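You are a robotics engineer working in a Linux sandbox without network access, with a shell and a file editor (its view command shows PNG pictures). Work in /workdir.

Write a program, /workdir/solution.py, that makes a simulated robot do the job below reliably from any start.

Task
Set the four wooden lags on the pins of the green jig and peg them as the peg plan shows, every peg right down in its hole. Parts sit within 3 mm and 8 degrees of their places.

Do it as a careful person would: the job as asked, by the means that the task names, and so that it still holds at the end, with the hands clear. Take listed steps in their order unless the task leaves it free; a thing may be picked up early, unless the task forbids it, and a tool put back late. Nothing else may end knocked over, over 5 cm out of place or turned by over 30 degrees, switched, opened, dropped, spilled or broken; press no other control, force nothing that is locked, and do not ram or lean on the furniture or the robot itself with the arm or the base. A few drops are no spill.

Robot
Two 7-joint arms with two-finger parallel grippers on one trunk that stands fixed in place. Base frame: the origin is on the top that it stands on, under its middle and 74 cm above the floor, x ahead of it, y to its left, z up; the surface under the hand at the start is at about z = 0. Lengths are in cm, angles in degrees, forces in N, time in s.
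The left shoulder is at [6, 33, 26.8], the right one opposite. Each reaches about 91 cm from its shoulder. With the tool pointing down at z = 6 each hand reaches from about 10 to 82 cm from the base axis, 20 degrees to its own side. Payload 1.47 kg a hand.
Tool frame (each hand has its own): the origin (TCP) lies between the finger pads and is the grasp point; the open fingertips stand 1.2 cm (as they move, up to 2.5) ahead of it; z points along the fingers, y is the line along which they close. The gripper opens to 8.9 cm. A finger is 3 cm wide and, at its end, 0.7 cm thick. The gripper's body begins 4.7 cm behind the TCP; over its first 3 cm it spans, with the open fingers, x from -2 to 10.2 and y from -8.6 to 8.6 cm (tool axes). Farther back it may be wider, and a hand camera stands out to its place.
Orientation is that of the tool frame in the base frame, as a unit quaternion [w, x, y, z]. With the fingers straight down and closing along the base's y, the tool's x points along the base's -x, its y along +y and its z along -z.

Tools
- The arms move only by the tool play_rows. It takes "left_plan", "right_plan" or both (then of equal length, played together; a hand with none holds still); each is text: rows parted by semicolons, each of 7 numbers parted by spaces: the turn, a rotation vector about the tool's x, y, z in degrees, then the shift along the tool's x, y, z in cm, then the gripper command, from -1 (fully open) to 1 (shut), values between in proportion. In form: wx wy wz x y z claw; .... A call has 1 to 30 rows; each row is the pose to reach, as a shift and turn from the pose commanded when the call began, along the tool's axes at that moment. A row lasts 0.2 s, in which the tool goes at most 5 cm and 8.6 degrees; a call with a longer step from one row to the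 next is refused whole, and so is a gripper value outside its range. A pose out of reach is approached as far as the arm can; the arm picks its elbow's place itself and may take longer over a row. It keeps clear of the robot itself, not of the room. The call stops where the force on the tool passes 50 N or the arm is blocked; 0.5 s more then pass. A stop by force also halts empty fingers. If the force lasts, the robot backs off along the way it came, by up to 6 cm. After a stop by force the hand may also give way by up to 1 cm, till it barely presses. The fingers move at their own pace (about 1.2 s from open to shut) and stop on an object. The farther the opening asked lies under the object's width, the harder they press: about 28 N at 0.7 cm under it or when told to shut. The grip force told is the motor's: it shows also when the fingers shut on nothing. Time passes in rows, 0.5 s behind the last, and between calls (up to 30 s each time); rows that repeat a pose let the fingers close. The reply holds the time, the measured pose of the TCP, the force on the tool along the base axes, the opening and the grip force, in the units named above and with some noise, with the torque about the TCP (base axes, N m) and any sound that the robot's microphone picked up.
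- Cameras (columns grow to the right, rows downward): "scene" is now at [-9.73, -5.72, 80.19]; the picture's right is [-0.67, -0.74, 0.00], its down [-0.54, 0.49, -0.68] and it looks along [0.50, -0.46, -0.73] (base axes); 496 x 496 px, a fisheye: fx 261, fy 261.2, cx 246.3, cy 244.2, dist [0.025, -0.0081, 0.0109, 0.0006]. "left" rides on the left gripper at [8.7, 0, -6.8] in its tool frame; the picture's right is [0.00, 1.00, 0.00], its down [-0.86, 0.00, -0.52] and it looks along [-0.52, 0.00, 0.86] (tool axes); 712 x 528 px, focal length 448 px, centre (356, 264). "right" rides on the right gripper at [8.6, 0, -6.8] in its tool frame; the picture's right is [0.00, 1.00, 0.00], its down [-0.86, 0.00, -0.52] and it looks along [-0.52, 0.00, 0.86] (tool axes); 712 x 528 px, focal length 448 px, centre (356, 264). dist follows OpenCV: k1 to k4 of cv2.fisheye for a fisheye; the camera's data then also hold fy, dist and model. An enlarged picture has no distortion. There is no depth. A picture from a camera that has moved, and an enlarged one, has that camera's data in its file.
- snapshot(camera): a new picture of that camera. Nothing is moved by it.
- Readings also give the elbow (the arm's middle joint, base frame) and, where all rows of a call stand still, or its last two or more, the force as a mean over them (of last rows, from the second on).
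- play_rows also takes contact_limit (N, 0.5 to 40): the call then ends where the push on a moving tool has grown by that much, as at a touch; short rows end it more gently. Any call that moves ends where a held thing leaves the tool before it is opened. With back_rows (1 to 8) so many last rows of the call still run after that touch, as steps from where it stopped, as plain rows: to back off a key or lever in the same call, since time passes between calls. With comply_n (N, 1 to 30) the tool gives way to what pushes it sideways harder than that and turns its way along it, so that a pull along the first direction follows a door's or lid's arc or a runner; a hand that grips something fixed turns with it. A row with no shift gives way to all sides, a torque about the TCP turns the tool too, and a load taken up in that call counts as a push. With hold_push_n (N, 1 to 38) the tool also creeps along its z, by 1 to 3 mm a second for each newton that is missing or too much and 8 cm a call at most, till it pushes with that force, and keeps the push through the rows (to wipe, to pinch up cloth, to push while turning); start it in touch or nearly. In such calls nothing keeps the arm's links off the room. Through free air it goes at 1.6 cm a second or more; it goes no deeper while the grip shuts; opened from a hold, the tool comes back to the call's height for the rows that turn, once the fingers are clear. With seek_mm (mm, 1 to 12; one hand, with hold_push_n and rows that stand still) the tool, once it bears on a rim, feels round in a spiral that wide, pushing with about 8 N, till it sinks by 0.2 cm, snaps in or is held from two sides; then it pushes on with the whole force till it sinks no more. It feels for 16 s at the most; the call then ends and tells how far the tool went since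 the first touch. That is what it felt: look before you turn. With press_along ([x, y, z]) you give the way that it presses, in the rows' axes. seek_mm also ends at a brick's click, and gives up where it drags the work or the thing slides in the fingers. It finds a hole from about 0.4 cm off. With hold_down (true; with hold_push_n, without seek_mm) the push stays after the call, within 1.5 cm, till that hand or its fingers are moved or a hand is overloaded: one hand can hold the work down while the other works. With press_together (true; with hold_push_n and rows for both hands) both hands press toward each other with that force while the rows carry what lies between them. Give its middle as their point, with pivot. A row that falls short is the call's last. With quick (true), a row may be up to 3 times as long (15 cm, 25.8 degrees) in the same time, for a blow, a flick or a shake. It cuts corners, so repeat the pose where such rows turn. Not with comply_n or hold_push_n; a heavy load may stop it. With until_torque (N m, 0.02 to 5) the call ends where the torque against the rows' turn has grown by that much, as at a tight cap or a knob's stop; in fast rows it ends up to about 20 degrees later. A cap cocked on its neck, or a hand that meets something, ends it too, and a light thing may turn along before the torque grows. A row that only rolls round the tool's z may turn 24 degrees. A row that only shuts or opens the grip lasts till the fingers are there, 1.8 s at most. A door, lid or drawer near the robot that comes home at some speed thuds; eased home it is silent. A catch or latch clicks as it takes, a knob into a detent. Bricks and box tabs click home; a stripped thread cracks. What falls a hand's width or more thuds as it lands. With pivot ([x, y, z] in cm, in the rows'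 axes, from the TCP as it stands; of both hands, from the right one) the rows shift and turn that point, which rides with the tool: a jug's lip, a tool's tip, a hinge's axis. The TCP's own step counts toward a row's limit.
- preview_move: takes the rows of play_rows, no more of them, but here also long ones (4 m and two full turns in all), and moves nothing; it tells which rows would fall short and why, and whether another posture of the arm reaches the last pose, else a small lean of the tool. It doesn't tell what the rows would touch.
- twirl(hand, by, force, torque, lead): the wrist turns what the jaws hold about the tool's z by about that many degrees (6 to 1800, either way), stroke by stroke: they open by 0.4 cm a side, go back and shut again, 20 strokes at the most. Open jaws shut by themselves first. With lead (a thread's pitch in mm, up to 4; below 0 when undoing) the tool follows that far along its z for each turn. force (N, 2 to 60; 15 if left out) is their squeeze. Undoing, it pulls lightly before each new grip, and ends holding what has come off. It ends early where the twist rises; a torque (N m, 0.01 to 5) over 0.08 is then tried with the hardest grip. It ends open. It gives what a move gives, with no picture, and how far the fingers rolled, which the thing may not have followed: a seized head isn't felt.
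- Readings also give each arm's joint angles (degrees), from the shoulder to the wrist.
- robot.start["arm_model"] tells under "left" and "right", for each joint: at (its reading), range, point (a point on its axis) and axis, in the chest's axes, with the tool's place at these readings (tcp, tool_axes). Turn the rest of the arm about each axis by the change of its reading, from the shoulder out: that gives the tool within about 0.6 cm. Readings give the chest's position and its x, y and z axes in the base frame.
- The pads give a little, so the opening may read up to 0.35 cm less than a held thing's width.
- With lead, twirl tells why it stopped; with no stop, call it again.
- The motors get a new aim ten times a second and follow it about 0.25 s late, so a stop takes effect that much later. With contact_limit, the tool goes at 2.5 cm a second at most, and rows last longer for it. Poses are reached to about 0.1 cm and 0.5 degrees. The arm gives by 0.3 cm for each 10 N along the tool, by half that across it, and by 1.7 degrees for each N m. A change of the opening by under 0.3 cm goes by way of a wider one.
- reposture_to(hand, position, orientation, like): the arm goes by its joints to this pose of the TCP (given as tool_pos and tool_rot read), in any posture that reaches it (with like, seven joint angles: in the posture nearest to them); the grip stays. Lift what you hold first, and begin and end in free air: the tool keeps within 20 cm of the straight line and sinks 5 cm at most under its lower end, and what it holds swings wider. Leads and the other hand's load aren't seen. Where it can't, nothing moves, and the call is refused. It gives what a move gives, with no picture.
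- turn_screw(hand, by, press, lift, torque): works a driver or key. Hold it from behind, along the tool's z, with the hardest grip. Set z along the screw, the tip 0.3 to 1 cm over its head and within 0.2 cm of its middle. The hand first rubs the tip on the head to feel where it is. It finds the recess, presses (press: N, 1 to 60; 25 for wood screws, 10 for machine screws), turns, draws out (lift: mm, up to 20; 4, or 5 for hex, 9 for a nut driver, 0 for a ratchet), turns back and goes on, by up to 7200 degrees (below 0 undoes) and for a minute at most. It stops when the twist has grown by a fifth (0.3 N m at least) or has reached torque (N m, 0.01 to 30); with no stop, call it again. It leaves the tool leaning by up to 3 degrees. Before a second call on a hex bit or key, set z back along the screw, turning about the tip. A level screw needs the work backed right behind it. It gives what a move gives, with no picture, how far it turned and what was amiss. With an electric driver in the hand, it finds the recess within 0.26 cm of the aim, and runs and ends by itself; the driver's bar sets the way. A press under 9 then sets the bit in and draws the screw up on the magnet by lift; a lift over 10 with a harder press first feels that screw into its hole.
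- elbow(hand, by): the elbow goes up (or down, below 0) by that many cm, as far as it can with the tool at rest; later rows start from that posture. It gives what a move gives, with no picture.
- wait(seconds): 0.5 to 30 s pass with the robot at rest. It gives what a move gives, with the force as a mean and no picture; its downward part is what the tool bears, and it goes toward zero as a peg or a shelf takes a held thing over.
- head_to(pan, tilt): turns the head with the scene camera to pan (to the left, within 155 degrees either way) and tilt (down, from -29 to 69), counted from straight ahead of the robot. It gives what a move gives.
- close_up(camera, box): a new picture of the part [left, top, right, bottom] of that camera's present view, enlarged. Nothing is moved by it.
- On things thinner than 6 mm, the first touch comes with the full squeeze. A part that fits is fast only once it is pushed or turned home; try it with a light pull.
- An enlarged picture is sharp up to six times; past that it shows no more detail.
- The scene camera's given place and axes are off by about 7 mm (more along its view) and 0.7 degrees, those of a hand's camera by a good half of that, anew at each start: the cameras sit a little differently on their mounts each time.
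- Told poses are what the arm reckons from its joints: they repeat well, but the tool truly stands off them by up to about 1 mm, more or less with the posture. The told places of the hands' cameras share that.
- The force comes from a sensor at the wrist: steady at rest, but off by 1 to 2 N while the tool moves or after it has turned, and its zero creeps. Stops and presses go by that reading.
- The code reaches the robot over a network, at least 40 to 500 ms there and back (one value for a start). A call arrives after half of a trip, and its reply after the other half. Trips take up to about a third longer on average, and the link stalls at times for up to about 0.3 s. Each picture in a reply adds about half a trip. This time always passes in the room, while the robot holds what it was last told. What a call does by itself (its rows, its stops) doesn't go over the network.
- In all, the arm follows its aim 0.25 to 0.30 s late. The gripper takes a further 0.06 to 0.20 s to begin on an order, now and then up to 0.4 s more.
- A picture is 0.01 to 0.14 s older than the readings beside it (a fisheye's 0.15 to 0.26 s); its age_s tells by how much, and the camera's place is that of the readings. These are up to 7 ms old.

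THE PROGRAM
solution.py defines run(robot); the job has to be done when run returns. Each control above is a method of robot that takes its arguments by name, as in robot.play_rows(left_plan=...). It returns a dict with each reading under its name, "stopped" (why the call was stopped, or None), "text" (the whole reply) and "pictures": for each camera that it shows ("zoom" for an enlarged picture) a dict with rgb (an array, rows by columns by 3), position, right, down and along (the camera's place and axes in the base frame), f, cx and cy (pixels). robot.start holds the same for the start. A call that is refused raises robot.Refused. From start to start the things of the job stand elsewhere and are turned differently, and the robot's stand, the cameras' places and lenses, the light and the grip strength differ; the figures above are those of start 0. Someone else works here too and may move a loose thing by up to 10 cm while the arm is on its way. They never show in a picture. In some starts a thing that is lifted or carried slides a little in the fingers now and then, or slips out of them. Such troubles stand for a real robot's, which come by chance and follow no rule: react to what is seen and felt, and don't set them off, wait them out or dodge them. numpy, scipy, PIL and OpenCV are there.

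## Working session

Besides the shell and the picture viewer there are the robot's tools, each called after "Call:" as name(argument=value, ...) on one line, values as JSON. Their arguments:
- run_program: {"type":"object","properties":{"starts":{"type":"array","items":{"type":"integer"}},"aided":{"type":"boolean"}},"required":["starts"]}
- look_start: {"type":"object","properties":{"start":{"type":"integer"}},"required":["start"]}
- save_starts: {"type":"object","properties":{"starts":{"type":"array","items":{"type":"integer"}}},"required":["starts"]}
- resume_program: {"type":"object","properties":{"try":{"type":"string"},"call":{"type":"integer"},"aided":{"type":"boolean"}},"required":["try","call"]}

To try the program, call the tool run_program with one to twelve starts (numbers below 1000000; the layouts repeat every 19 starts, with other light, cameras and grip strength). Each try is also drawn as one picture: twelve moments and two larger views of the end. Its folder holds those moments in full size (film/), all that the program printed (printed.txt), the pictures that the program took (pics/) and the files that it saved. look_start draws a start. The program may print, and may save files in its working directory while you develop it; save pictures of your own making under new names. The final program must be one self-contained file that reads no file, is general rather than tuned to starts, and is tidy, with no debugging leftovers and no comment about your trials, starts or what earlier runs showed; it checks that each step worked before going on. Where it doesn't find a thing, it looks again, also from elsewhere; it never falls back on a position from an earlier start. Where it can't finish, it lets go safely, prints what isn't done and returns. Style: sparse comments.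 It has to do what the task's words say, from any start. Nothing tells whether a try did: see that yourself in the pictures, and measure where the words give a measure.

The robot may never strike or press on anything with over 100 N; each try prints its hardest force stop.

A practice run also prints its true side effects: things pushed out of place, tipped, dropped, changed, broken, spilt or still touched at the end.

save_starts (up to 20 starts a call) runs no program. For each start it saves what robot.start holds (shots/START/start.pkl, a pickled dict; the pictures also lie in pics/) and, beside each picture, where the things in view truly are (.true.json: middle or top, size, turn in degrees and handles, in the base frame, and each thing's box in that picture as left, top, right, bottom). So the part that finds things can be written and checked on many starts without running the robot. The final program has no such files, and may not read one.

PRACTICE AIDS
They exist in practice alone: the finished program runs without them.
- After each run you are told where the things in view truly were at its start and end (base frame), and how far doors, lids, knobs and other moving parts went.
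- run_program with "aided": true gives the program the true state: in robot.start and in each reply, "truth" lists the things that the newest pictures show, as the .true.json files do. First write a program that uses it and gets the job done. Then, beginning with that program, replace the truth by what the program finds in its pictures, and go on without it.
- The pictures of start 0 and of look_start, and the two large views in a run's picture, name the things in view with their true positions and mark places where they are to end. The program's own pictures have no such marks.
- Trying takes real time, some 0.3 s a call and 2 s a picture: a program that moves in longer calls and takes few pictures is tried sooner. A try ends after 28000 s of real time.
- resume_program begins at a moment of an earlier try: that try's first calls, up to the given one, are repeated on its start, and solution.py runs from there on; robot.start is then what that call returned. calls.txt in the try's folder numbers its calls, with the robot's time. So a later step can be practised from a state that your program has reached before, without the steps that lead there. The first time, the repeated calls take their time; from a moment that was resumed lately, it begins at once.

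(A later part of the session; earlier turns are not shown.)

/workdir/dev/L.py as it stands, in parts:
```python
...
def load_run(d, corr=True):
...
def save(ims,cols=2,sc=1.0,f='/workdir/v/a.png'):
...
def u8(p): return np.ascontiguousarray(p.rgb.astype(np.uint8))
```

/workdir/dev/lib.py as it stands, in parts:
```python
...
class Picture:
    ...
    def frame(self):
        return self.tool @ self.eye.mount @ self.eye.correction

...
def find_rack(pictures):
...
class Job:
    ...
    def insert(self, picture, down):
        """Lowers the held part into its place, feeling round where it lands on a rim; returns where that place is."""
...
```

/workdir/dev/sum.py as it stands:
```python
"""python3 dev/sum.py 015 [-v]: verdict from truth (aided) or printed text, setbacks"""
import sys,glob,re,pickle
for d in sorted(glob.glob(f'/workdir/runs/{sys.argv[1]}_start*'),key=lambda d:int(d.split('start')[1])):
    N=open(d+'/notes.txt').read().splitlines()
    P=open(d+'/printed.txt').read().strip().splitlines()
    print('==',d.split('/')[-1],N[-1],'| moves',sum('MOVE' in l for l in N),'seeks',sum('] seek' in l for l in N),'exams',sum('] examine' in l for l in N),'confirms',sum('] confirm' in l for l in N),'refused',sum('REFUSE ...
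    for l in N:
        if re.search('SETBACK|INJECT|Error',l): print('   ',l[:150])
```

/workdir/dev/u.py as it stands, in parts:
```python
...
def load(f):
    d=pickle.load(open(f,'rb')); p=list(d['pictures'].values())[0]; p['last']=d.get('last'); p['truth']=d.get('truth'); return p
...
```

```bash
cd /workdir; python3 dev/sum.py 022 | grep == | cut -c1-130; cat dev/ev.sh; grep -E "SETBACK|STOCK|MOVE.*peg|gripped 0|gripped [2-4]|\] peg " runs/022_start126/notes.txt | sed -E 's/\[ *-?[0-9]+\. +-?[0-9]+\. .*//' | cut -c1-170 | tail -n +4
```

```text
== 022_start122 [438s c283 p70] END cpu 16.23 | moves 17 seeks 1 exams 0 confirms 0 refused 0 | All lags are on their pins and peg
== 022_start123 [408s c285 p74] END cpu 30.32 | moves 17 seeks 0 exams 1 confirms 0 refused 0 | All lags are on their pins and peg
== 022_start124 [436s c286 p70] END cpu 15.43 | moves 17 seeks 0 exams 0 confirms 0 refused 2 | All lags are on their pins and peg
== 022_start125 [636s c419 p123] END cpu 65.16 | moves 21 seeks 0 exams 5 confirms 3 refused 0 | All lags are on their pins and pe
== 022_start126 [1393s c736 p260] END cpu 358.01 | moves 25 seeks 1 exams 43 confirms 0 refused 0 | Not done: hole 4 of lag 4.
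== 022_start127 [438s c278 p70] END cpu 19.06 | moves 17 seeks 0 exams 0 confirms 0 refused 0 | All lags are on their pins and peg
== 022_start128 [447s c305 p81] END cpu 33.54 | moves 17 seeks 0 exams 3 confirms 1 refused 0 | All lags are on their pins and peg
== 022_start129 [1436s c691 p213] END cpu 171.44 | moves 29 seeks 1 exams 15 confirms 4 refused 2 | All lags are on their pins and
== 022_start130 [873s c523 p150] END cpu 125.91 | moves 27 seeks 0 exams 9 confirms 0 refused 1 | All lags are on their pins and p
== 022_start131 [528s c306 p82] END cpu 40.26 | moves 17 seeks 1 exams 4 confirms 0 refused 0 | All lags are on their pins and peg
== 022_start132 [461s c301 p78] END cpu 27.28 | moves 18 seeks 0 exams 0 confirms 0 refused 0 | All lags are on their pins and peg
== 022_start133 [409s c279 p70] END cpu 12.57 | moves 17 seeks 0 exams 0 confirms 0 refused 0 | All lags are on their pins and peg
#!/bin/bash
grep -E "MOVE|STOCK|SETBACK|INJECT|\] peg |REFUSED|ERROR" runs/$1/notes.txt | grep -vE "MOVE .* 2.15\] -> \(|MOVE lag .* 0.7 \] -> [0-3]" | sed -E 's/ +/ /g; s/\[ /[/g' | cut -c1-${2:-150}
[115s c66 p23] SETBACK the lag is not where it was
[130s c78 p28] STOCK 0 l[ 18.8 -18.    0.7]t0 l
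[145s c86 p30] gripped 2.60 27.50 [0.0, -0.2, -0.3]
[147s c87 p30] SETBACK the part slipped out of the fingers
[163s c99 p35] STOCK 0 l[ 18.8 -18.    0.7]t0 l[ 31.3 -13.8   0.7]t0 rack 13 undone 15
[176s c107 p37] gripped 2.60 28.00 [-0.3, 0.0, 0.4]
[222s c126 p42] gripped 2.60 27.70 [-0.1, -0.2, 0.0]
[236s c136 p45] MOVE black peg [ 20.97 -60.49   2.15] -> (0, 0) [ 16.64 -36.15   3.35] cost 7.28 grip 1 [-1.06  0.    1.16] 
[256s c150 p48] MOVE black peg [ 24.96 -60.48   2.15] -> (0, 1) [ 16.65 -38.45   3.35] cost 7.23 grip 1 [-1.06  0.    1.16] 
[284s c165 p51] MOVE black peg [ 16.98 -60.49   2.15] -> (1, 1) [ 20.87 -38.43   3.35] cost 4.96 grip 0 [-0.71  0.    1.21] 
[304s c179 p54] MOVE black peg [ 12.98 -60.49   2.15] -> (0, 4) [ 16.67 -45.35   3.35] cost 4.71 grip 0 [-0.71  0.    1.21] 
[324s c193 p57] MOVE black peg [ 20.97 -64.48   2.15] -> (1, 2) [ 20.87 -40.73   3.35] cost 4.68 grip 0 [-0.71  0.    1.21] 
[345s c207 p60] MOVE red peg [ 28.96 -64.48   2.15] -> (0, 6) [ 16.68 -49.95   3.35] cost 4.66 grip 0 [-0.71  0.    1.21] 
[365s c221 p63] MOVE black peg [ 24.96 -64.48   2.15] -> (2, 2) [ 25.13 -40.68   3.35] cost 4.68 grip 0 [-0.71  0.    1.21] 
[377s c228 p64] SETBACK the part slipped out of the fingers
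[401s c244 p71] peg 0.10 0.03 0.29732028 0.01 [ 33.66 -51.29   0.09] 91.07
[422s c254 p76] peg 0.09 0.02 0.12858388 0.00 [ 24.71 -55.99   1.73] 61.57
[439s c260 p79] peg 0.09 0.07 0.25308093 0.02 [ 29.97 -56.14   0.66] 75.39
[491s c284 p91] peg 0.24 0.11 0.4806584 0.05 [ 8.06 -0.28  1.61] 43.06
[537s c293 p95] peg 0.07 0.01 0.2577795 0.00 [ 13.34 -33.49   2.33] 69.73
[547s c297 p97] STOCK 1 rack 6 undone 7
[547s c297 p97] MOVE black peg [ 17.   -64.49   2.15] -> (2, 2) [ 25.06 -40.73   3.35] cost 5.07 grip 0 [-0.71  0.    1.21] 
[565s c307 p98] SETBACK the part slipped out of the fingers
[589s c323 p105] peg 0.24 0.18 0.6965532 0.12 [ 30.56 -57.54   0.62] 90.10
[589s c323 p105] STOCK 1 b[ 30.6 -57.5   0.6]t90 rack 5 undone 7
[589s c323 p105] MOVE black peg [ 12.97 -64.51   2.15] -> (2, 2) [ 25.08 -40.71   3.35] cost 5.56 grip 0 [-0.71  0.    1.21] 
[617s c338 p108] MOVE black peg [ 24.93 -68.5    2.15] -> (1, 5) [ 20.84 -47.6    3.35] cost 4.91 grip 0 [-0.71  0.    1.21] 
[638s c352 p111] MOVE black peg [ 20.94 -68.5    2.15] -> (2, 3) [ 25.08 -43.01   3.35] cost 5.79 grip 0 [-0.71  0.    1.21] 
[665s c367 p114] MOVE black peg [ 16.96 -68.5    2.15] -> (2, 4) [ 25.08 -45.31   3.35] cost 4.85 grip 0 [-0.71  0.    1.21] 
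[685s c381 p117] MOVE black peg [ 12.97 -68.52   2.15] -> (3, 0) [ 29.26 -36.05   3.35] cost 5.05 grip 0 [-0.71  0.    1.21] 
[706s c395 p120] MOVE black peg [ 30.56 -57.54   0.64] -> None [ 28.27 -16.44   0.65] cost 19.43 grip 16.37 [-2.71 -0.85 -1.85] 
[730s c402 p121] gripped 0.00 22.20 [0.0, 2.0, 3.6]
[730s c402 p121] SETBACK the fingers did not close on the black peg
[756s c418 p128] peg 0.22 0.15 0.5834871 0.09 [ 30.12 -57.86   0.56] 91.35
[756s c418 p128] STOCK 1 b[ 30.1 -57.8   0.6]t90 rack 0 undone 2
[756s c418 p128] MOVE black peg [ 30.12 -57.8    0.65] -> None [ 32.71 -12.62   0.65] cost 19.47 grip 16.27 [-2.4  -1.18 -1.93] 
[782s c424 p129] gripped 0.00 21.50 [-1.2, 7.2, 8.1]
[782s c424 p129] SETBACK the fingers did not close on the black peg
[807s c440 p136] peg 0.22 0.14 0.5799214 0.08 [ 29.74 -57.86   0.58] 91.35
[807s c440 p136] STOCK 1 b[ 29.7 -57.8   0.6]t90 rack 0 undone 2
[807s c440 p136] MOVE black peg [ 29.74 -57.8    0.65] -> None [ 22.57 -10.74   0.65] cost 20.77 grip 15.69 [-2.61  0.11 -1.58] 
[834s c446 p137] gripped 2.21 27.40 [10.2, -0.4, 0.0]
[836s c447 p137] SETBACK the part slipped out of the fingers
[862s c463 p144] peg 0.28 0.17 0.96983415 0.16 [ 31.96 -56.73   0.62] 90.80
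[862s c463 p144] STOCK 1 b[ 32.  -56.7   0.6]t90 rack 0 undone 2
[862s c463 p144] MOVE black peg [ 31.96 -56.73   0.63] -> None [ 22.57 -10.74   0.65] cost 18.72 grip 16.85 [-2.62 -0.2  -1.75] 
[884s c470 p145] SETBACK the part slipped out of the fingers
[910s c486 p152] peg 0.28 0.14 0.9567299 0.14 [ 32.   -57.24   0.59] 87.82
[910s c486 p152] STOCK 1 b[ 32.  -57.2   0.6]t90 rack 0 undone 2
[910s c486 p152] MOVE black peg [ 32.   -57.24   0.63] -> None [ 26.02 -15.84   0.65] cost 17.87 grip 10.50 [-2.12  0.   -0.17] 
[972s c519 p161] peg 0.37 0.22 0.99444413 0.22 [ 26.05 -15.81   0.58] 91.80
[972s c519 p161] STOCK 1 b[ 26.1 -15.8   0.6]t90 rack 0 undone 2
[972s c519 p161] MOVE black peg [ 26.05 -15.81   0.64] -> (3, 5) [ 29.28 -47.57   3.35] cost 8.00 grip 6 [-2.21  0.    0.17] 
[1020s c549 p171] peg 0.08 0.06 0.057599027 0.00 [ 30.09 -56.04   0.78] 83.53
[1031s c555 p174] peg 0.05 0.02 0.07554951 0.00 [ 22.67 -56.14   1.03] 106.50
[1042s c561 p177] peg 0.08 0.01 0.1295337 0.00 [ 15.79 -55.93   1.51] 83.62
[1083s c579 p186] peg 0.09 0.07 0.08121375 0.01 [ 31.26 -52.44   2.93] 25.60
[1096s c585 p189] peg 0.07 0.03 0.05143113 0.00 [ 31.79 -32.59   2.52] 74.49
[1126s c603 p197] peg 0.10 0.05 0.041030962 0.00 [ 8.03 -0.24  1.47] 42.27
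[1146s c609 p200] STOCK 1 rack 0 undone 1
[1164s c624 p207] peg 0.09 0.02 0.18947585 0.00 [ 33.35 -52.24   1.46] 63.18
[1198s c640 p214] peg 0.11 0.06 0.028429592 0.00 [ 8.08 -0.27  1.77] 40.25
[1227s c653 p220] peg 0.10 0.04 0.065821916 0.00 [ 33.4  -35.11   1.12] 53.04
[1239s c659 p223] peg 0.06 0.02 0.02676971 0.00 [ 31.83 -34.16   2.5 ] 67.72
[1272s c673 p230] STOCK 1 rack 0 undone 1
[1289s c687 p237] peg 0.09 0.03 0.17382972 0.01 [ 33.57 -51.03   0.52] 37.94
[1328s c709 p248] peg 0.05 0.02 0.024385726 0.00 [ 31.8  -34.18   2.5 ] 63.38
[1342s c717 p251] peg 0.09 0.03 0.047073126 0.00 [ 33.39 -35.21   1.24] 56.22
[1360s c728 p256] peg 0.10 0.05 0.03410251 0.00 [ 7.95 -0.28  1.41] 42.71
[1393s c736 p260] STOCK 1 rack 0 undone 1
```

```bash
cd /workdir && cat > dev/calls.py <<'E'
import sys; sys.path.insert(0,'/workdir/dev')
import pickle,numpy as np
L=pickle.load(open(f'/workdir/runs/{sys.argv[1]}/log.pkl','rb'))['log']
for e in L[int(sys.argv[2])-1:int(sys.argv[3])]:
    o=e.get('out',{})
    if 'right_tool_pos' in o: print(e['n'],e['name'][:6],o['time'],o['right_tool_pos'],o['right_opening'],o['right_wrist_force'],np.round(o['right_joint angles']).astype(int),(o['stopped'] or '')[:70],o.get('sound',''))
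    else: print(e['n'],e['name'],e.get('pic'),e.get('refused','')[:80])
E
python3 dev/calls.py 022_start126 222 232; cat > /tmp/t4.py <<'E'
import sys; sys.path.insert(0,'dev')
from L import *
R=load_run(sys.argv[1])
save([u8(R.P[int(k)]) for k in sys.argv[2:]],2,float(0.9))
E
python3 /tmp/t4.py 022_start126 65 66 67 68
```

```text
222 play_r 367.7 [16.27, -50.47, 8.9] 2.48 [-0.2, 0.0, -0.3] [ -80  -18   -5  163   26   64 -152]  
223 repost 369.3 [24.45, -65.0, 8.86] 2.48 [-0.2, 0.2, -0.1] [ -74    7   -3  136   37   60 -142]  
224 snapshot 64 
225 play_r 370.4 [24.44, -64.99, 8.38] 2.48 [-0.3, 0.2, 0.1] [ -73    7   -3  137   37   59 -143]  
226 play_r 373.8 [24.41, -64.98, 5.01] 2.48 [0.1, -0.1, 0.0] [ -73   12   -3  137   40   55 -146]  
227 play_r 375.3 [24.4, -64.97, 5.01] 1.29 [0.0, 0.1, 0.1] [ -73   12   -3  137   40   55 -146]  
228 play_r 377.0 [24.46, -64.91, 10.59] 0.0 [0.0, -0.2, -0.2] [ -73    4   -4  136   36   62 -140]  
229 play_r 377.8 [24.46, -64.89, 10.56] 0.0 [0.0, 0.0, 0.0] [ -73    4   -4  136   36   62 -140] stopped in row 1 (right hand): the held thing left the tool; the comma 
230 repost 379.4 [27.14, -46.69, 21.3] 0.0 [0.2, 0.0, 0.2] [ -44  -20   -4  140   14   88 -127]  
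231 play_r 381.7 [27.15, -46.72, 21.28] 8.88 [0.0, 0.0, 0.2] [ -44  -20   -4  139   14   88 -128]  
232 snapshot 65 
```

View /workdir/v/a.png

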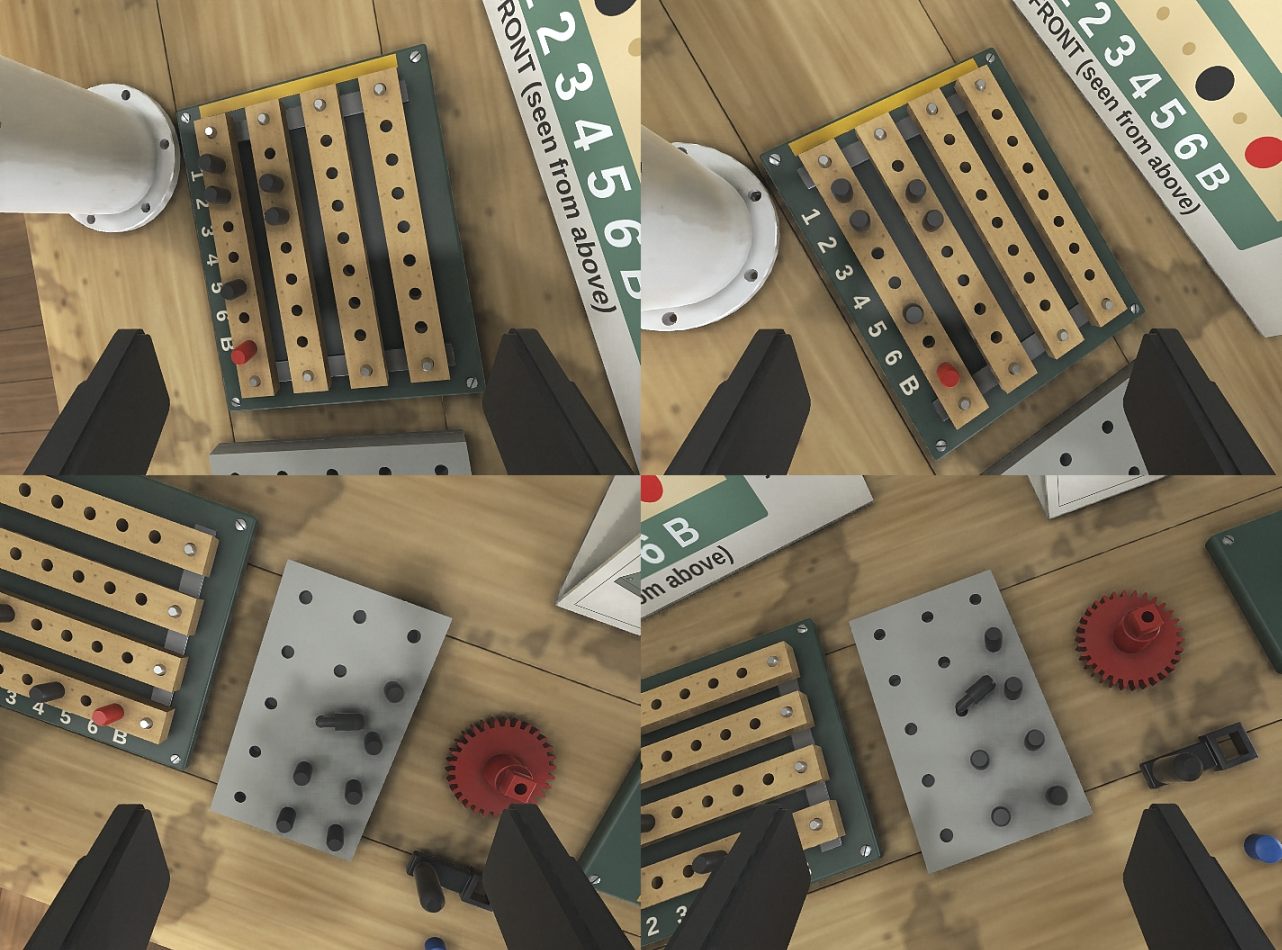

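```bash
cd /workdir && head -12 runs/022_start126/notes.txt | cut -c1-140; grep -m3 "] rack" runs/022_start126/notes.txt; for d in runs/02[12]_start* runs/018*; do echo -n "${d#*start}:$(grep -m1 '] calibrated' $d/notes.txt | sed -E 's/.* p([0-9]+)\].*/\1/')/$(grep -m1 '] rack' $d/notes.txt | sed -E 's/.* p([0-9]+)\].*/\1/') "; done; python3 /tmp/t4.py 022_start126 1 2 8 9
```

```text
[10s c7 p3] jig [ 22.88 -42.72] 0.08
[17s c9 p4] card [ 45.23 -38.27  13.7 ] 8.06 00b 01b 04b 06r 11b 12b 15b 22b 23b 24b 30b 33b 35b 
[30s c15 p7] calibrated 0.88 [ 22.95 -42.98] 0.05 [-0.16 -0.42  0.55 -0.31 -0.04 -0.  ]
[30s c15 p7] guess True True [ 10.03 -13.76   0.7 ] -108.08
[30s c15 p7] guess True True [ 18.85 -17.96   0.7 ] -91.92
[30s c15 p7] guess True True [ 23.94 -16.46   0.7 ] 90.01
[30s c15 p7] guess True True [ 29.7  -11.92   0.7 ] 88.49
[46s c27 p12] rack 1.00
[46s c27 p12] socket in the rack 0.97 1.00 [0.04 0.01 0.  ]
[46s c27 p12] socket in the rack 0.98 1.00 [ 0.04 -0.    0.02]
[46s c27 p12] socket in the rack 0.98 1.00 [ 0.04 -0.01  0.02]
[46s c27 p12] socket in the rack 0.99 1.00 [0.03 0.02 0.02]
[46s c27 p12] rack 1.00
[130s c78 p28] rack 1.00
[163s c99 p35] rack 1.00
110:9/11 111:7/9 112:7/9 113:7/9 114:7/9 115:7/9 116:7/9 117:7/9 118:7/9 119:7/9 120:7/9 121:7/9 122:7/9 123:7/10 124:7/9 125:7/10 126:7/12 127:7/9 128:7/11 129:9/11 130:7/9 131:7/9 132:7/9 133:7/9 100:7/9 101:7/9 102:7/9 103:7/9 104:7/11 105:7/9 106:7/10 107:7/9 108:7/9 109:7/11 
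```

View /workdir/v/a.png

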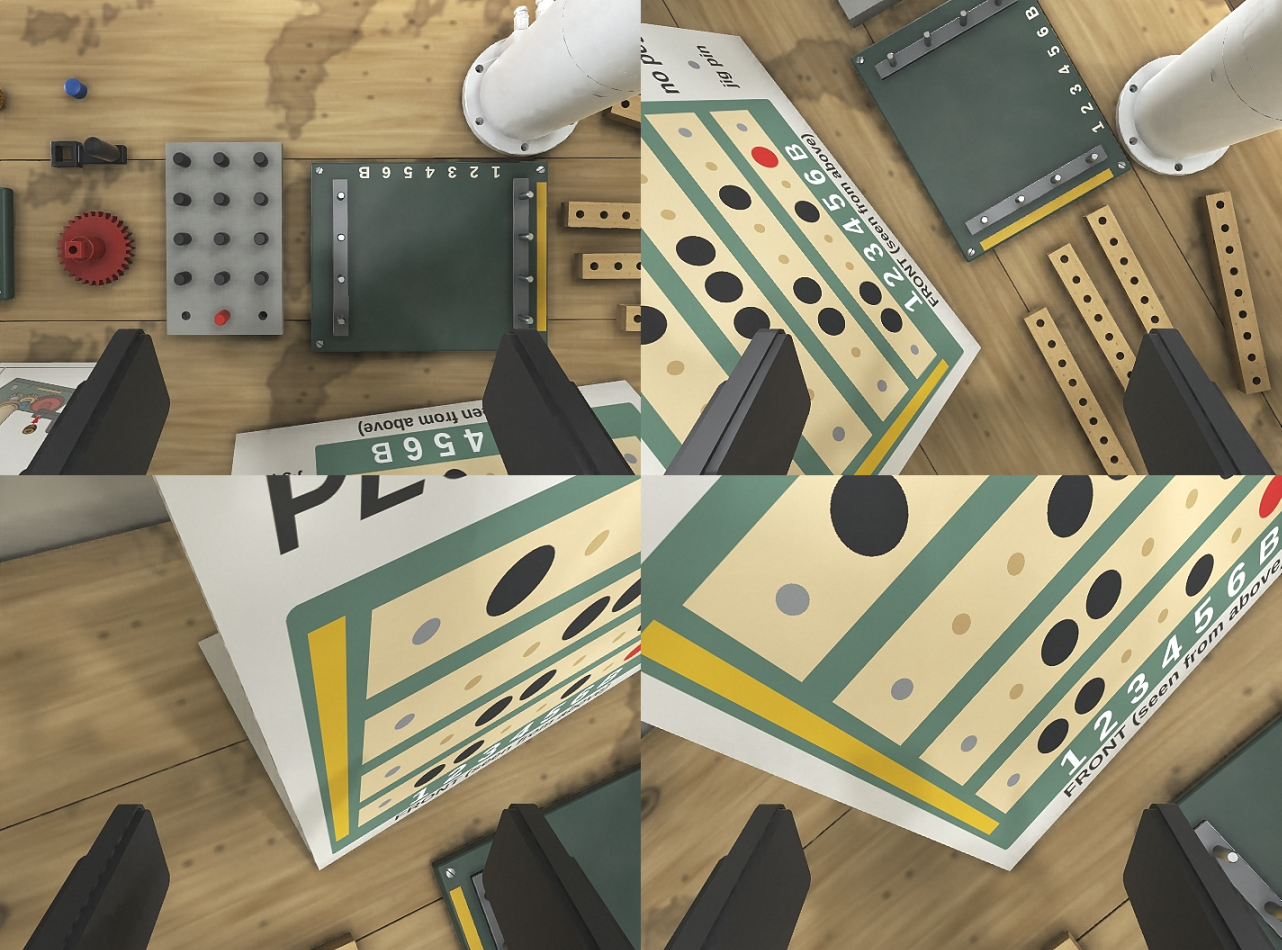

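```bash
cd /workdir && cat > dev/t_rack.py <<'E'
import os; os.environ['OMP_NUM_THREADS']=os.environ['OPENBLAS_NUM_THREADS']='1'
import sys,re; sys.path.insert(0,'/workdir/dev')
from L import *
from multiprocessing import Pool
def one(d):
    N=open(d+'/notes.txt').read().splitlines()
    cal=[l for l in N if '] calibrated' in l]
    if not cal: return None
    m=re.search(r'calibrated \S+ \[\s*(\S+)\s+(\S+?)\s*\] (\S+)',cal[-1]); jy=float(m[2])
    R=load_run(d); ps=[R.P[k] for k in (1,2,3)]
    log=[]; f=lib.fit
    def spy(*a,**k):
        r=f(*a,**k); log.append(r); return r
    lib.fit=spy; r=lib.find_rack(ps); lib.fit=f
    ok=lambda T: T is not None and np.hypot(T[0,3]-21,T[1,3]-jy+21.5)<0.6
    return d[14:],ok(r),round(max([x.share for x in log if ok(x.frame)],default=0),2),[(round(float(x.share),2),x.frame[:2,3].round()) for x in log if not ok(x.frame)][:3]
if __name__=='__main__':
    D=[d for d in sorted(glob.glob('/workdir/runs/0*_start*')) if os.path.exists(d+'/notes.txt') and os.path.exists(d+'/log.pkl') and os.path.exists(d+'/pics') and int(d[14:17])>=12]
    with Pool(2) as P: O=[o for o in P.map(one,D) if o]
    print(len(O))
    for o in O:
        if not o[1] or o[2]<0.9 or o[3]: print(*o)
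E
python3 dev/t_rack.py
```

```text
73
012_start10 True 0.84 [(0.18, array([  4., -36.])), (0.61, array([ 48., -26.])), (0.15, array([  2., -33.]))]
012_start11 True 1.0 [(0.15, array([  2., -34.]))]
012_start2 True 1.0 [(0.15, array([  5., -33.])), (0.18, array([  2., -33.]))]
012_start3 True 1.0 [(0.51, array([ 49., -26.])), (0.58, array([ 49., -26.])), (0.68, array([ 48., -26.]))]
012_start4 True 0.97 [(0.16, array([  3., -36.]))]
012_start5 True 1.0 [(0.33, array([  3., -30.])), (0.18, array([  3., -35.])), (0.18, array([  2., -34.]))]
012_start6 True 0.9 [(0.36, array([  3., -31.])), (0.31, array([  2., -35.])), (0.3, array([  3., -33.]))]
012_start7 True 1.0 [(0.19, array([  3., -35.])), (0.18, array([  2., -34.])), (0.14, array([  2., -34.]))]
012_start8 True 1.0 [(0.2, array([  3., -36.]))]
012_start9 True 1.0 [(0.21, array([  2., -34.]))]
013_start12 True 0.99 [(0.15, array([  3., -36.])), (0.66, array([ 47., -27.])), (0.15, array([  2., -34.]))]
013_start13 True 0.98 [(0.29, array([  3., -30.]))]
013_start14 True 1.0 [(0.21, array([  2., -31.])), (0.15, array([  3., -35.])), (0.24, array([  3., -33.]))]
013_start16 True 0.7 [(0.24, array([  4., -29.])), (0.14, array([  4., -35.])), (0.24, array([  2., -33.]))]
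014_start12 True 0.99 [(0.14, array([  3., -36.])), (0.66, array([ 47., -26.])), (0.66, array([ 47., -26.]))]
014_start13 True 0.94 [(0.28, array([  3., -31.]))]
014_start15 True 0.74 [(0.68, array([ 23., -49.])), (0.68, array([ 23., -49.])), (0.68, array([ 23., -49.]))]
014_start17 True 1.0 [(0.22, array([ 23., -30.]))]
014_start18 True 1.0 [(0.15, array([  3., -36.]))]
015_start11 True 1.0 [(0.14, array([  2., -34.]))]
015_start2 True 1.0 [(0.11, array([  5., -31.])), (0.19, array([  2., -33.]))]
015_start3 True 1.0 [(0.24, array([  2., -34.])), (0.59, array([ 48., -26.])), (0.59, array([ 48., -26.]))]
016_start0 True 1.0 [(0.24, array([  3., -31.])), (0.69, array([ 23., -49.])), (0.69, array([ 23., -49.]))]
016_start1 True 1.0 [(0.23, array([  3., -31.])), (0.45, array([ 48., -23.]))]
016_start2 True 1.0 [(0.2, array([  5., -33.])), (0.19, array([  2., -34.]))]
016_start5 True 0.99 [(0.69, array([ 23., -44.])), (0.17, array([  3., -35.])), (0.14, array([  2., -34.]))]
017_start1 True 1.0 [(0.19, array([  3., -31.])), (0.46, array([ 48., -23.]))]
017_start2 True 1.0 [(0.17, array([  5., -33.])), (0.2, array([  2., -33.]))]
017_start4 True 0.95 [(0.16, array([  3., -36.]))]
017_start7 True 0.98 [(0.23, array([  2., -35.])), (0.14, array([  2., -34.]))]
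018_start100 True 1.0 [(0.27, array([  3., -31.])), (0.19, array([  3., -35.])), (0.23, array([  3., -35.]))]
018_start101 True 0.94 [(0.21, array([  3., -31.])), (0.14, array([  3., -36.])), (0.29, array([  2., -33.]))]
018_start102 True 0.92 [(0.61, array([ 23., -49.])), (0.61, array([ 23., -49.])), (0.61, array([ 23., -49.]))]
018_start103 True 0.99 [(0.26, array([  3., -31.])), (0.25, array([  1., -33.]))]
018_start104 True 0.99 [(0.84, array([ 22., -54.]))]
018_start105 True 1.0 [(0.23, array([  2., -35.])), (0.56, array([ 47., -26.])), (0.63, array([ 47., -26.]))]
018_start106 True 1.0 [(0.22, array([  3., -30.])), (0.05, array([  7., -30.])), (0.04, array([  6., -30.]))]
018_start107 True 0.99 [(0.26, array([  3., -31.])), (0.13, array([  5., -30.])), (0.07, array([  5., -29.]))]
018_start108 True 0.96 [(0.23, array([  2., -34.]))]
018_start109 True 1.0 [(0.47, array([ 40., -52.])), (0.23, array([  3., -30.])), (0.16, array([  3., -36.]))]
019_start15 True 0.7 [(0.68, array([ 23., -49.])), (0.68, array([ 23., -49.])), (0.68, array([ 23., -49.]))]
019_start16 True 0.71 [(0.16, array([  4., -29.])), (0.24, array([  2., -33.])), (0.21, array([  2., -34.]))]
019_start18 True 1.0 [(0.15, array([  3., -36.]))]
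020_start0 True 1.0 [(0.17, array([  3., -31.])), (0.67, array([ 23., -50.])), (0.67, array([ 23., -50.]))]
020_start1 True 1.0 [(0.25, array([  3., -31.]))]
020_start16 True 0.7 [(0.24, array([  4., -29.])), (0.11, array([  4., -35.])), (0.28, array([  2., -33.]))]
020_start3 True 1.0 [(0.16, array([  2., -34.])), (0.59, array([ 49., -26.])), (0.61, array([ 49., -26.]))]
021_start110 True 0.74 [(0.28, array([  3., -30.])), (0.25, array([  2., -35.])), (0.31, array([  2., -33.]))]
021_start111 True 1.0 [(0.22, array([  3., -35.])), (0.17, array([  3., -33.])), (0.17, array([  3., -33.]))]
021_start112 True 1.0 [(0.11, array([  5., -30.]))]
021_start113 True 1.0 [(0.17, array([  3., -35.]))]
021_start114 True 0.99 [(0.23, array([  2., -32.])), (0.62, array([ 23., -49.])), (0.12, array([  3., -31.]))]
021_start117 True 1.0 [(0.75, array([ 49., -26.])), (0.62, array([ 49., -26.])), (0.62, array([ 49., -26.]))]
021_start118 True 1.0 [(0.68, array([ 23., -49.])), (0.27, array([  3., -31.])), (0.68, array([ 23., -49.]))]
021_start119 True 0.99 [(0.17, array([  2., -31.])), (0.2, array([  3., -35.]))]
021_start120 True 1.0 [(0.19, array([  3., -36.])), (0.21, array([ 46., -27.])), (0.13, array([  2., -34.]))]
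021_start121 True 1.0 [(0.16, array([  2., -31.])), (0.25, array([  3., -30.])), (0.17, array([  2., -34.]))]
022_start123 True 0.99 [(0.32, array([  3., -30.])), (0.22, array([  2., -34.])), (0.21, array([  2., -34.]))]
022_start124 True 1.0 [(0.62, array([ 23., -49.])), (0.62, array([ 23., -49.])), (0.62, array([ 23., -49.]))]
022_start125 True 0.98 [(0.15, array([  2., -31.])), (0.21, array([  3., -30.])), (0.5, array([ 23., -39.]))]
022_start126 False 0.93 [(0.18, array([  2., -35.])), (0.27, array([  3., -33.])), (0.3, array([  3., -33.]))]
022_start127 True 1.0 [(0.17, array([  2., -31.])), (0.48, array([ 19., -32.])), (0.28, array([  2., -33.]))]
022_start128 True 1.0 [(0.19, array([  4., -31.])), (0.16, array([  2., -34.]))]
022_start129 True 0.97 [(0.14, array([  2., -31.])), (0.2, array([  3., -35.])), (0.28, array([  2., -33.]))]
022_start130 True 0.93 [(0.67, array([ 23., -50.])), (0.66, array([ 23., -50.])), (0.17, array([  2., -36.]))]
022_start131 True 1.0 [(0.24, array([  3., -30.])), (0.21, array([  3., -33.])), (0.23, array([  3., -33.]))]
022_start132 True 1.0 [(0.17, array([  3., -36.]))]
022_start133 True 1.0 [(0.6, array([ 23., -49.])), (0.27, array([  3., -31.])), (0.6, array([ 23., -49.]))]
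```

```bash
cd /workdir && for s in 130 129; do grep -E "SETBACK|STOCK|MOVE|gripped [02-4].[0-5]" runs/022_start$s/notes.txt | grep -vE "MOVE .* 2.15\] -> \(" | sed -E 's/\[ *-?[0-9]+\. +-?[0-9]+\. +-?[0-9]+\. .*//; s/ +/ /g; s/\[ /[/g' | cut -c1-150 | tail -n +2; echo; done
```

```text
[36s c20 p9] MOVE lag [31.23 -17.95 0.7 ] -> 0 [16.73 -43.03 2.3 ] cost 2.85 grip 0.50 [-0.61 0. 1.71] 
[65s c38 p14] MOVE lag [15.84 -16.62 0.7 ] -> 1 [20.93 -43.03 2.3 ] cost 4.55 grip 0.00 [-0.1 0. 1.7] 
[100s c59 p19] MOVE lag [24.36 -16.86 0.7 ] -> 2 [25.13 -43.02 2.3 ] cost 4.42 grip 0.00 [-0.1 0. 1.7] 
[133s c78 p24] MOVE lag [9.88 -16.9 0.7 ] -> 3 [29.33 -43.01 2.3 ] cost 3.36 grip 0.00 [-0.1 0. 1.7] 
[150s c88 p26] SETBACK the part slipped out of the fingers
[163s c100 p31] STOCK 0 l[8.2 -15.7 0.7]t0 rack 13 undone 14
[163s c100 p31] MOVE lag [8.24 -15.7 0.7 ] -> 3 [29.33 -43.01 2.3 ] cost 3.95 grip 1.40 [1.9 0. 1.7] 
[240s c154 p43] SETBACK the part slipped out of the fingers
[262s c170 p50] STOCK 0 b[21.6 -57.4 0.6]t90 rack 10 undone 11
[466s c311 p80] MOVE black peg [21.57 -57.4 0.63] -> None [29.43 -20.43 0.65] cost 18.39 grip 17.15 [-2.62 0.17 -1.44] 
[479s c318 p81] gripped 0.00 18.20 [-1.6, -0.1, 7.5]
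[479s c318 p81] SETBACK the fingers did not close on the black peg
[503s c334 p88] STOCK 0 b[22. -57.2 0.6]t90 rack 0 undone 1
[503s c334 p88] MOVE black peg [21.98 -57.21 0.64] -> None [29.43 -20.43 0.65] cost 17.48 grip 17.76 [-2.62 -0.1 -1.62] 
[522s c340 p89] gripped 0.00 18.60 [-0.2, -0.7, 11.9]
[522s c340 p89] SETBACK the fingers did not close on the black peg
[547s c357 p96] STOCK 0 b[22.3 -57.1 0.6]t90 rack 0 undone 1
[547s c357 p96] MOVE black peg [22.3 -57.09 0.64] -> None [29.43 -20.43 0.65] cost 19.58 grip 18.71 [-2.86 -0.14 -1.66] 
[571s c364 p97] gripped 0.00 19.20 [0.3, 1.9, 14.4]
[571s c364 p97] SETBACK the fingers did not close on the black peg
[592s c380 p104] STOCK 0 b[22.4 -57.1 0.6]t90 rack 0 undone 1
[592s c380 p104] MOVE black peg [22.35 -57.1 0.64] -> None [29.43 -20.43 0.65] cost 20.94 grip 19.99 [-2.92 0.09 -1.41] 
[613s c386 p105] gripped 0.00 18.80 [-0.4, -0.8, 3.7]
[613s c386 p105] SETBACK the fingers did not close on the black peg
[640s c403 p112] STOCK 0 b[22.3 -57.1 0.6]t90 rack 0 undone 1
[640s c403 p112] MOVE black peg [22.27 -57.11 0.63] -> None [30.26 -20.65 0.65] cost 20.95 grip 20.31 [-2.77 0.62 -0.8 ] 
[664s c409 p113] gripped 0.00 19.40 [0.5, 6.2, 17.8]
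[664s c409 p113] SETBACK the fingers did not close on the black peg
[688s c425 p120] STOCK 0 b[21.5 -57.1 0.6]t90 rack 0 undone 1
[688s c425 p120] MOVE black peg [21.5 -57.06 0.63] -> None [29.43 -20.43 0.65] cost 20.00 grip 18.87 [-2.4 -0.33 -1.84] 
[713s c432 p121] gripped 2.07 24.60 [-0.1, 0.3, 1.4]
[714s c433 p121] SETBACK the part slipped out of the fingers
[736s c449 p128] STOCK 0 b[21. -57.5 0.6]t90 rack 0 undone 1
[736s c449 p128] MOVE black peg [20.96 -57.46 0.63] -> None [30.26 -17.35 0.65] cost 19.29 grip 17.92 [-2.92 -0.59 -1.56] 
[758s c455 p129] gripped 0.00 19.00 [-0.5, -0.3, 3.8]
[758s c455 p129] SETBACK the fingers did not close on the black peg
[782s c472 p136] STOCK 0 b[21.4 -57.5 0.6]t90 rack 0 undone 1
[782s c472 p136] MOVE black peg [21.37 -57.55 0.64] -> None [30.26 -17.35 0.65] cost 20.57 grip 15.79 [-2.63 -0.15 -1.62] 
[804s c478 p137] gripped 3.33 25.10 [-0.1, -0.1, 0.2]
[841s c503 p145] STOCK 0 b[30.3 -17.4 0.6]t90 rack 0 undone 1
[841s c503 p145] MOVE black peg [30.25 -17.38 0.65] -> (3, 5) [29.37 -47.66 3.35] cost 7.99 grip 6 [-2.26 0. -0. ] 
[873s c523 p150] STOCK 0 rack 0 undone 0

[61s c30 p14] MOVE lag [24.77 -17.49 0.7 ] -> 0 [16.71 -43.03 2.3 ] cost 4.54 grip 0.50 [-0.61 0. 1.71] 
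[84s c38 p16] gripped 2.59 27.60 [-0.4, 0.1, 0.0]
[106s c49 p19] MOVE lag [9.15 -15. 0.7 ] -> 1 [20.91 -43.02 2.3 ] cost 3.35 grip 0.00 [-0.1 0. 1.7] 
[122s c56 p21] gripped 2.59 28.00 [0.1, 0.2, 0.2]
[128s c58 p21] SETBACK the part slipped out of the fingers
[281s c137 p57] STOCK 0 l[30.8 -18.3 0.7]t0 l[16.9 -18.5 2. ]t8 b[22.9 -57.2 1.6]t0 rack 12 undone 16
[281s c137 p57] MOVE lag [16.92 -18.5 1.97] -> 2 [25.11 -43.01 2.3 ] cost 1.94 grip 0.00 [-0.1 0. 1.7] 
[303s c144 p59] gripped 2.59 28.10 [-0.2, 0.1, 0.3]
[322s c155 p62] MOVE lag [30.82 -18.32 0.7 ] -> 1 [20.91 -43.02 2.3 ] cost 5.86 grip 1.40 [-2.1 0. 1.7] 
[342s c163 p64] gripped 2.59 27.70 [-0.1, -0.1, 0.3]
[366s c175 p67] MOVE black peg [22.86 -57.2 1.63] -> in the rack [20.97 -60.53 2.15] cost 4.40 grip 0 [-0.71 0. 1.21] 
[413s c202 p76] STOCK 0 l[19.2 -16.1 0.7]t0 rack 13 undone 14
[413s c202 p76] MOVE lag [19.25 -16.08 0.7 ] -> 3 [29.31 -43. 2.3 ] cost 2.99 grip 0.00 [-0.1 0. 1.7] 
[432s c209 p78] gripped 2.59 27.90 [0.2, -0.1, 0.6]
[677s c343 p106] SETBACK the part slipped out of the fingers
[890s c426 p145] STOCK 1 rack 4 undone 5
[1026s c499 p164] STOCK 0 b[22.9 -48.9 1.8]t90 rack 0 undone 1
[1026s c499 p164] MOVE black peg [20.77 -38.35 3.35] -> in the rack [12.97 -68.51 2.15] cost 4.72 grip 0 [-0.71 0. 1.21] 
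[1059s c513 p167] MOVE black peg [20.77 -40.64 3.35] -> in the rack [12.96 -64.51 2.15] cost 4.62 grip 0 [-0.71 0. 1.21] 
[1089s c527 p170] MOVE black peg [20.78 -47.55 3.35] -> in the rack [16.97 -68.5 2.15] cost 4.38 grip 0 [-0.71 0. 1.21] 
[1117s c541 p173] MOVE lag [20.8 -42.97 2.3 ] -> None [27.21 -7.73 0.7 ] cost 7.88 grip 1.40 [-2.1 0. 1.7] 
[1145s c548 p175] gripped 2.59 28.00 [2.2, -0.2, 1.3]
[1194s c575 p184] STOCK 0 l[29.6 -7.7 0.7]t0 b[22.8 -48.9 1.8]t90 rack 3 undone 5
[1194s c575 p184] MOVE black peg [22.82 -48.88 1.76] -> None [26.62 -16.44 0.65] cost 18.59 grip 16.11 [-2.78 -0.5 -1.66] 
[1220s c582 p185] gripped 3.31 28.30 [-0.3, 0.2, -0.3]
[1267s c606 p194] STOCK 0 l[29.5 -7.7 0.7]t0 b[26.4 -16.2 0.6]t90 rack 3 undone 5
[1267s c606 p194] MOVE lag [29.53 -7.7 0.7 ] -> 1 [20.91 -43.02 2.3 ] cost 4.39 grip 1.40 [-2.1 0. 1.7] 
[1290s c613 p196] gripped 2.59 27.70 [0.1, -0.3, 0.0]
[1315s c625 p199] MOVE black peg [26.36 -16.23 0.64] -> (1, 5) [20.82 -47.62 3.35] cost 8.12 grip 6 [-2.21 0. 0.17] 
[1436s c691 p213] STOCK 0 rack 0 undone 0
```

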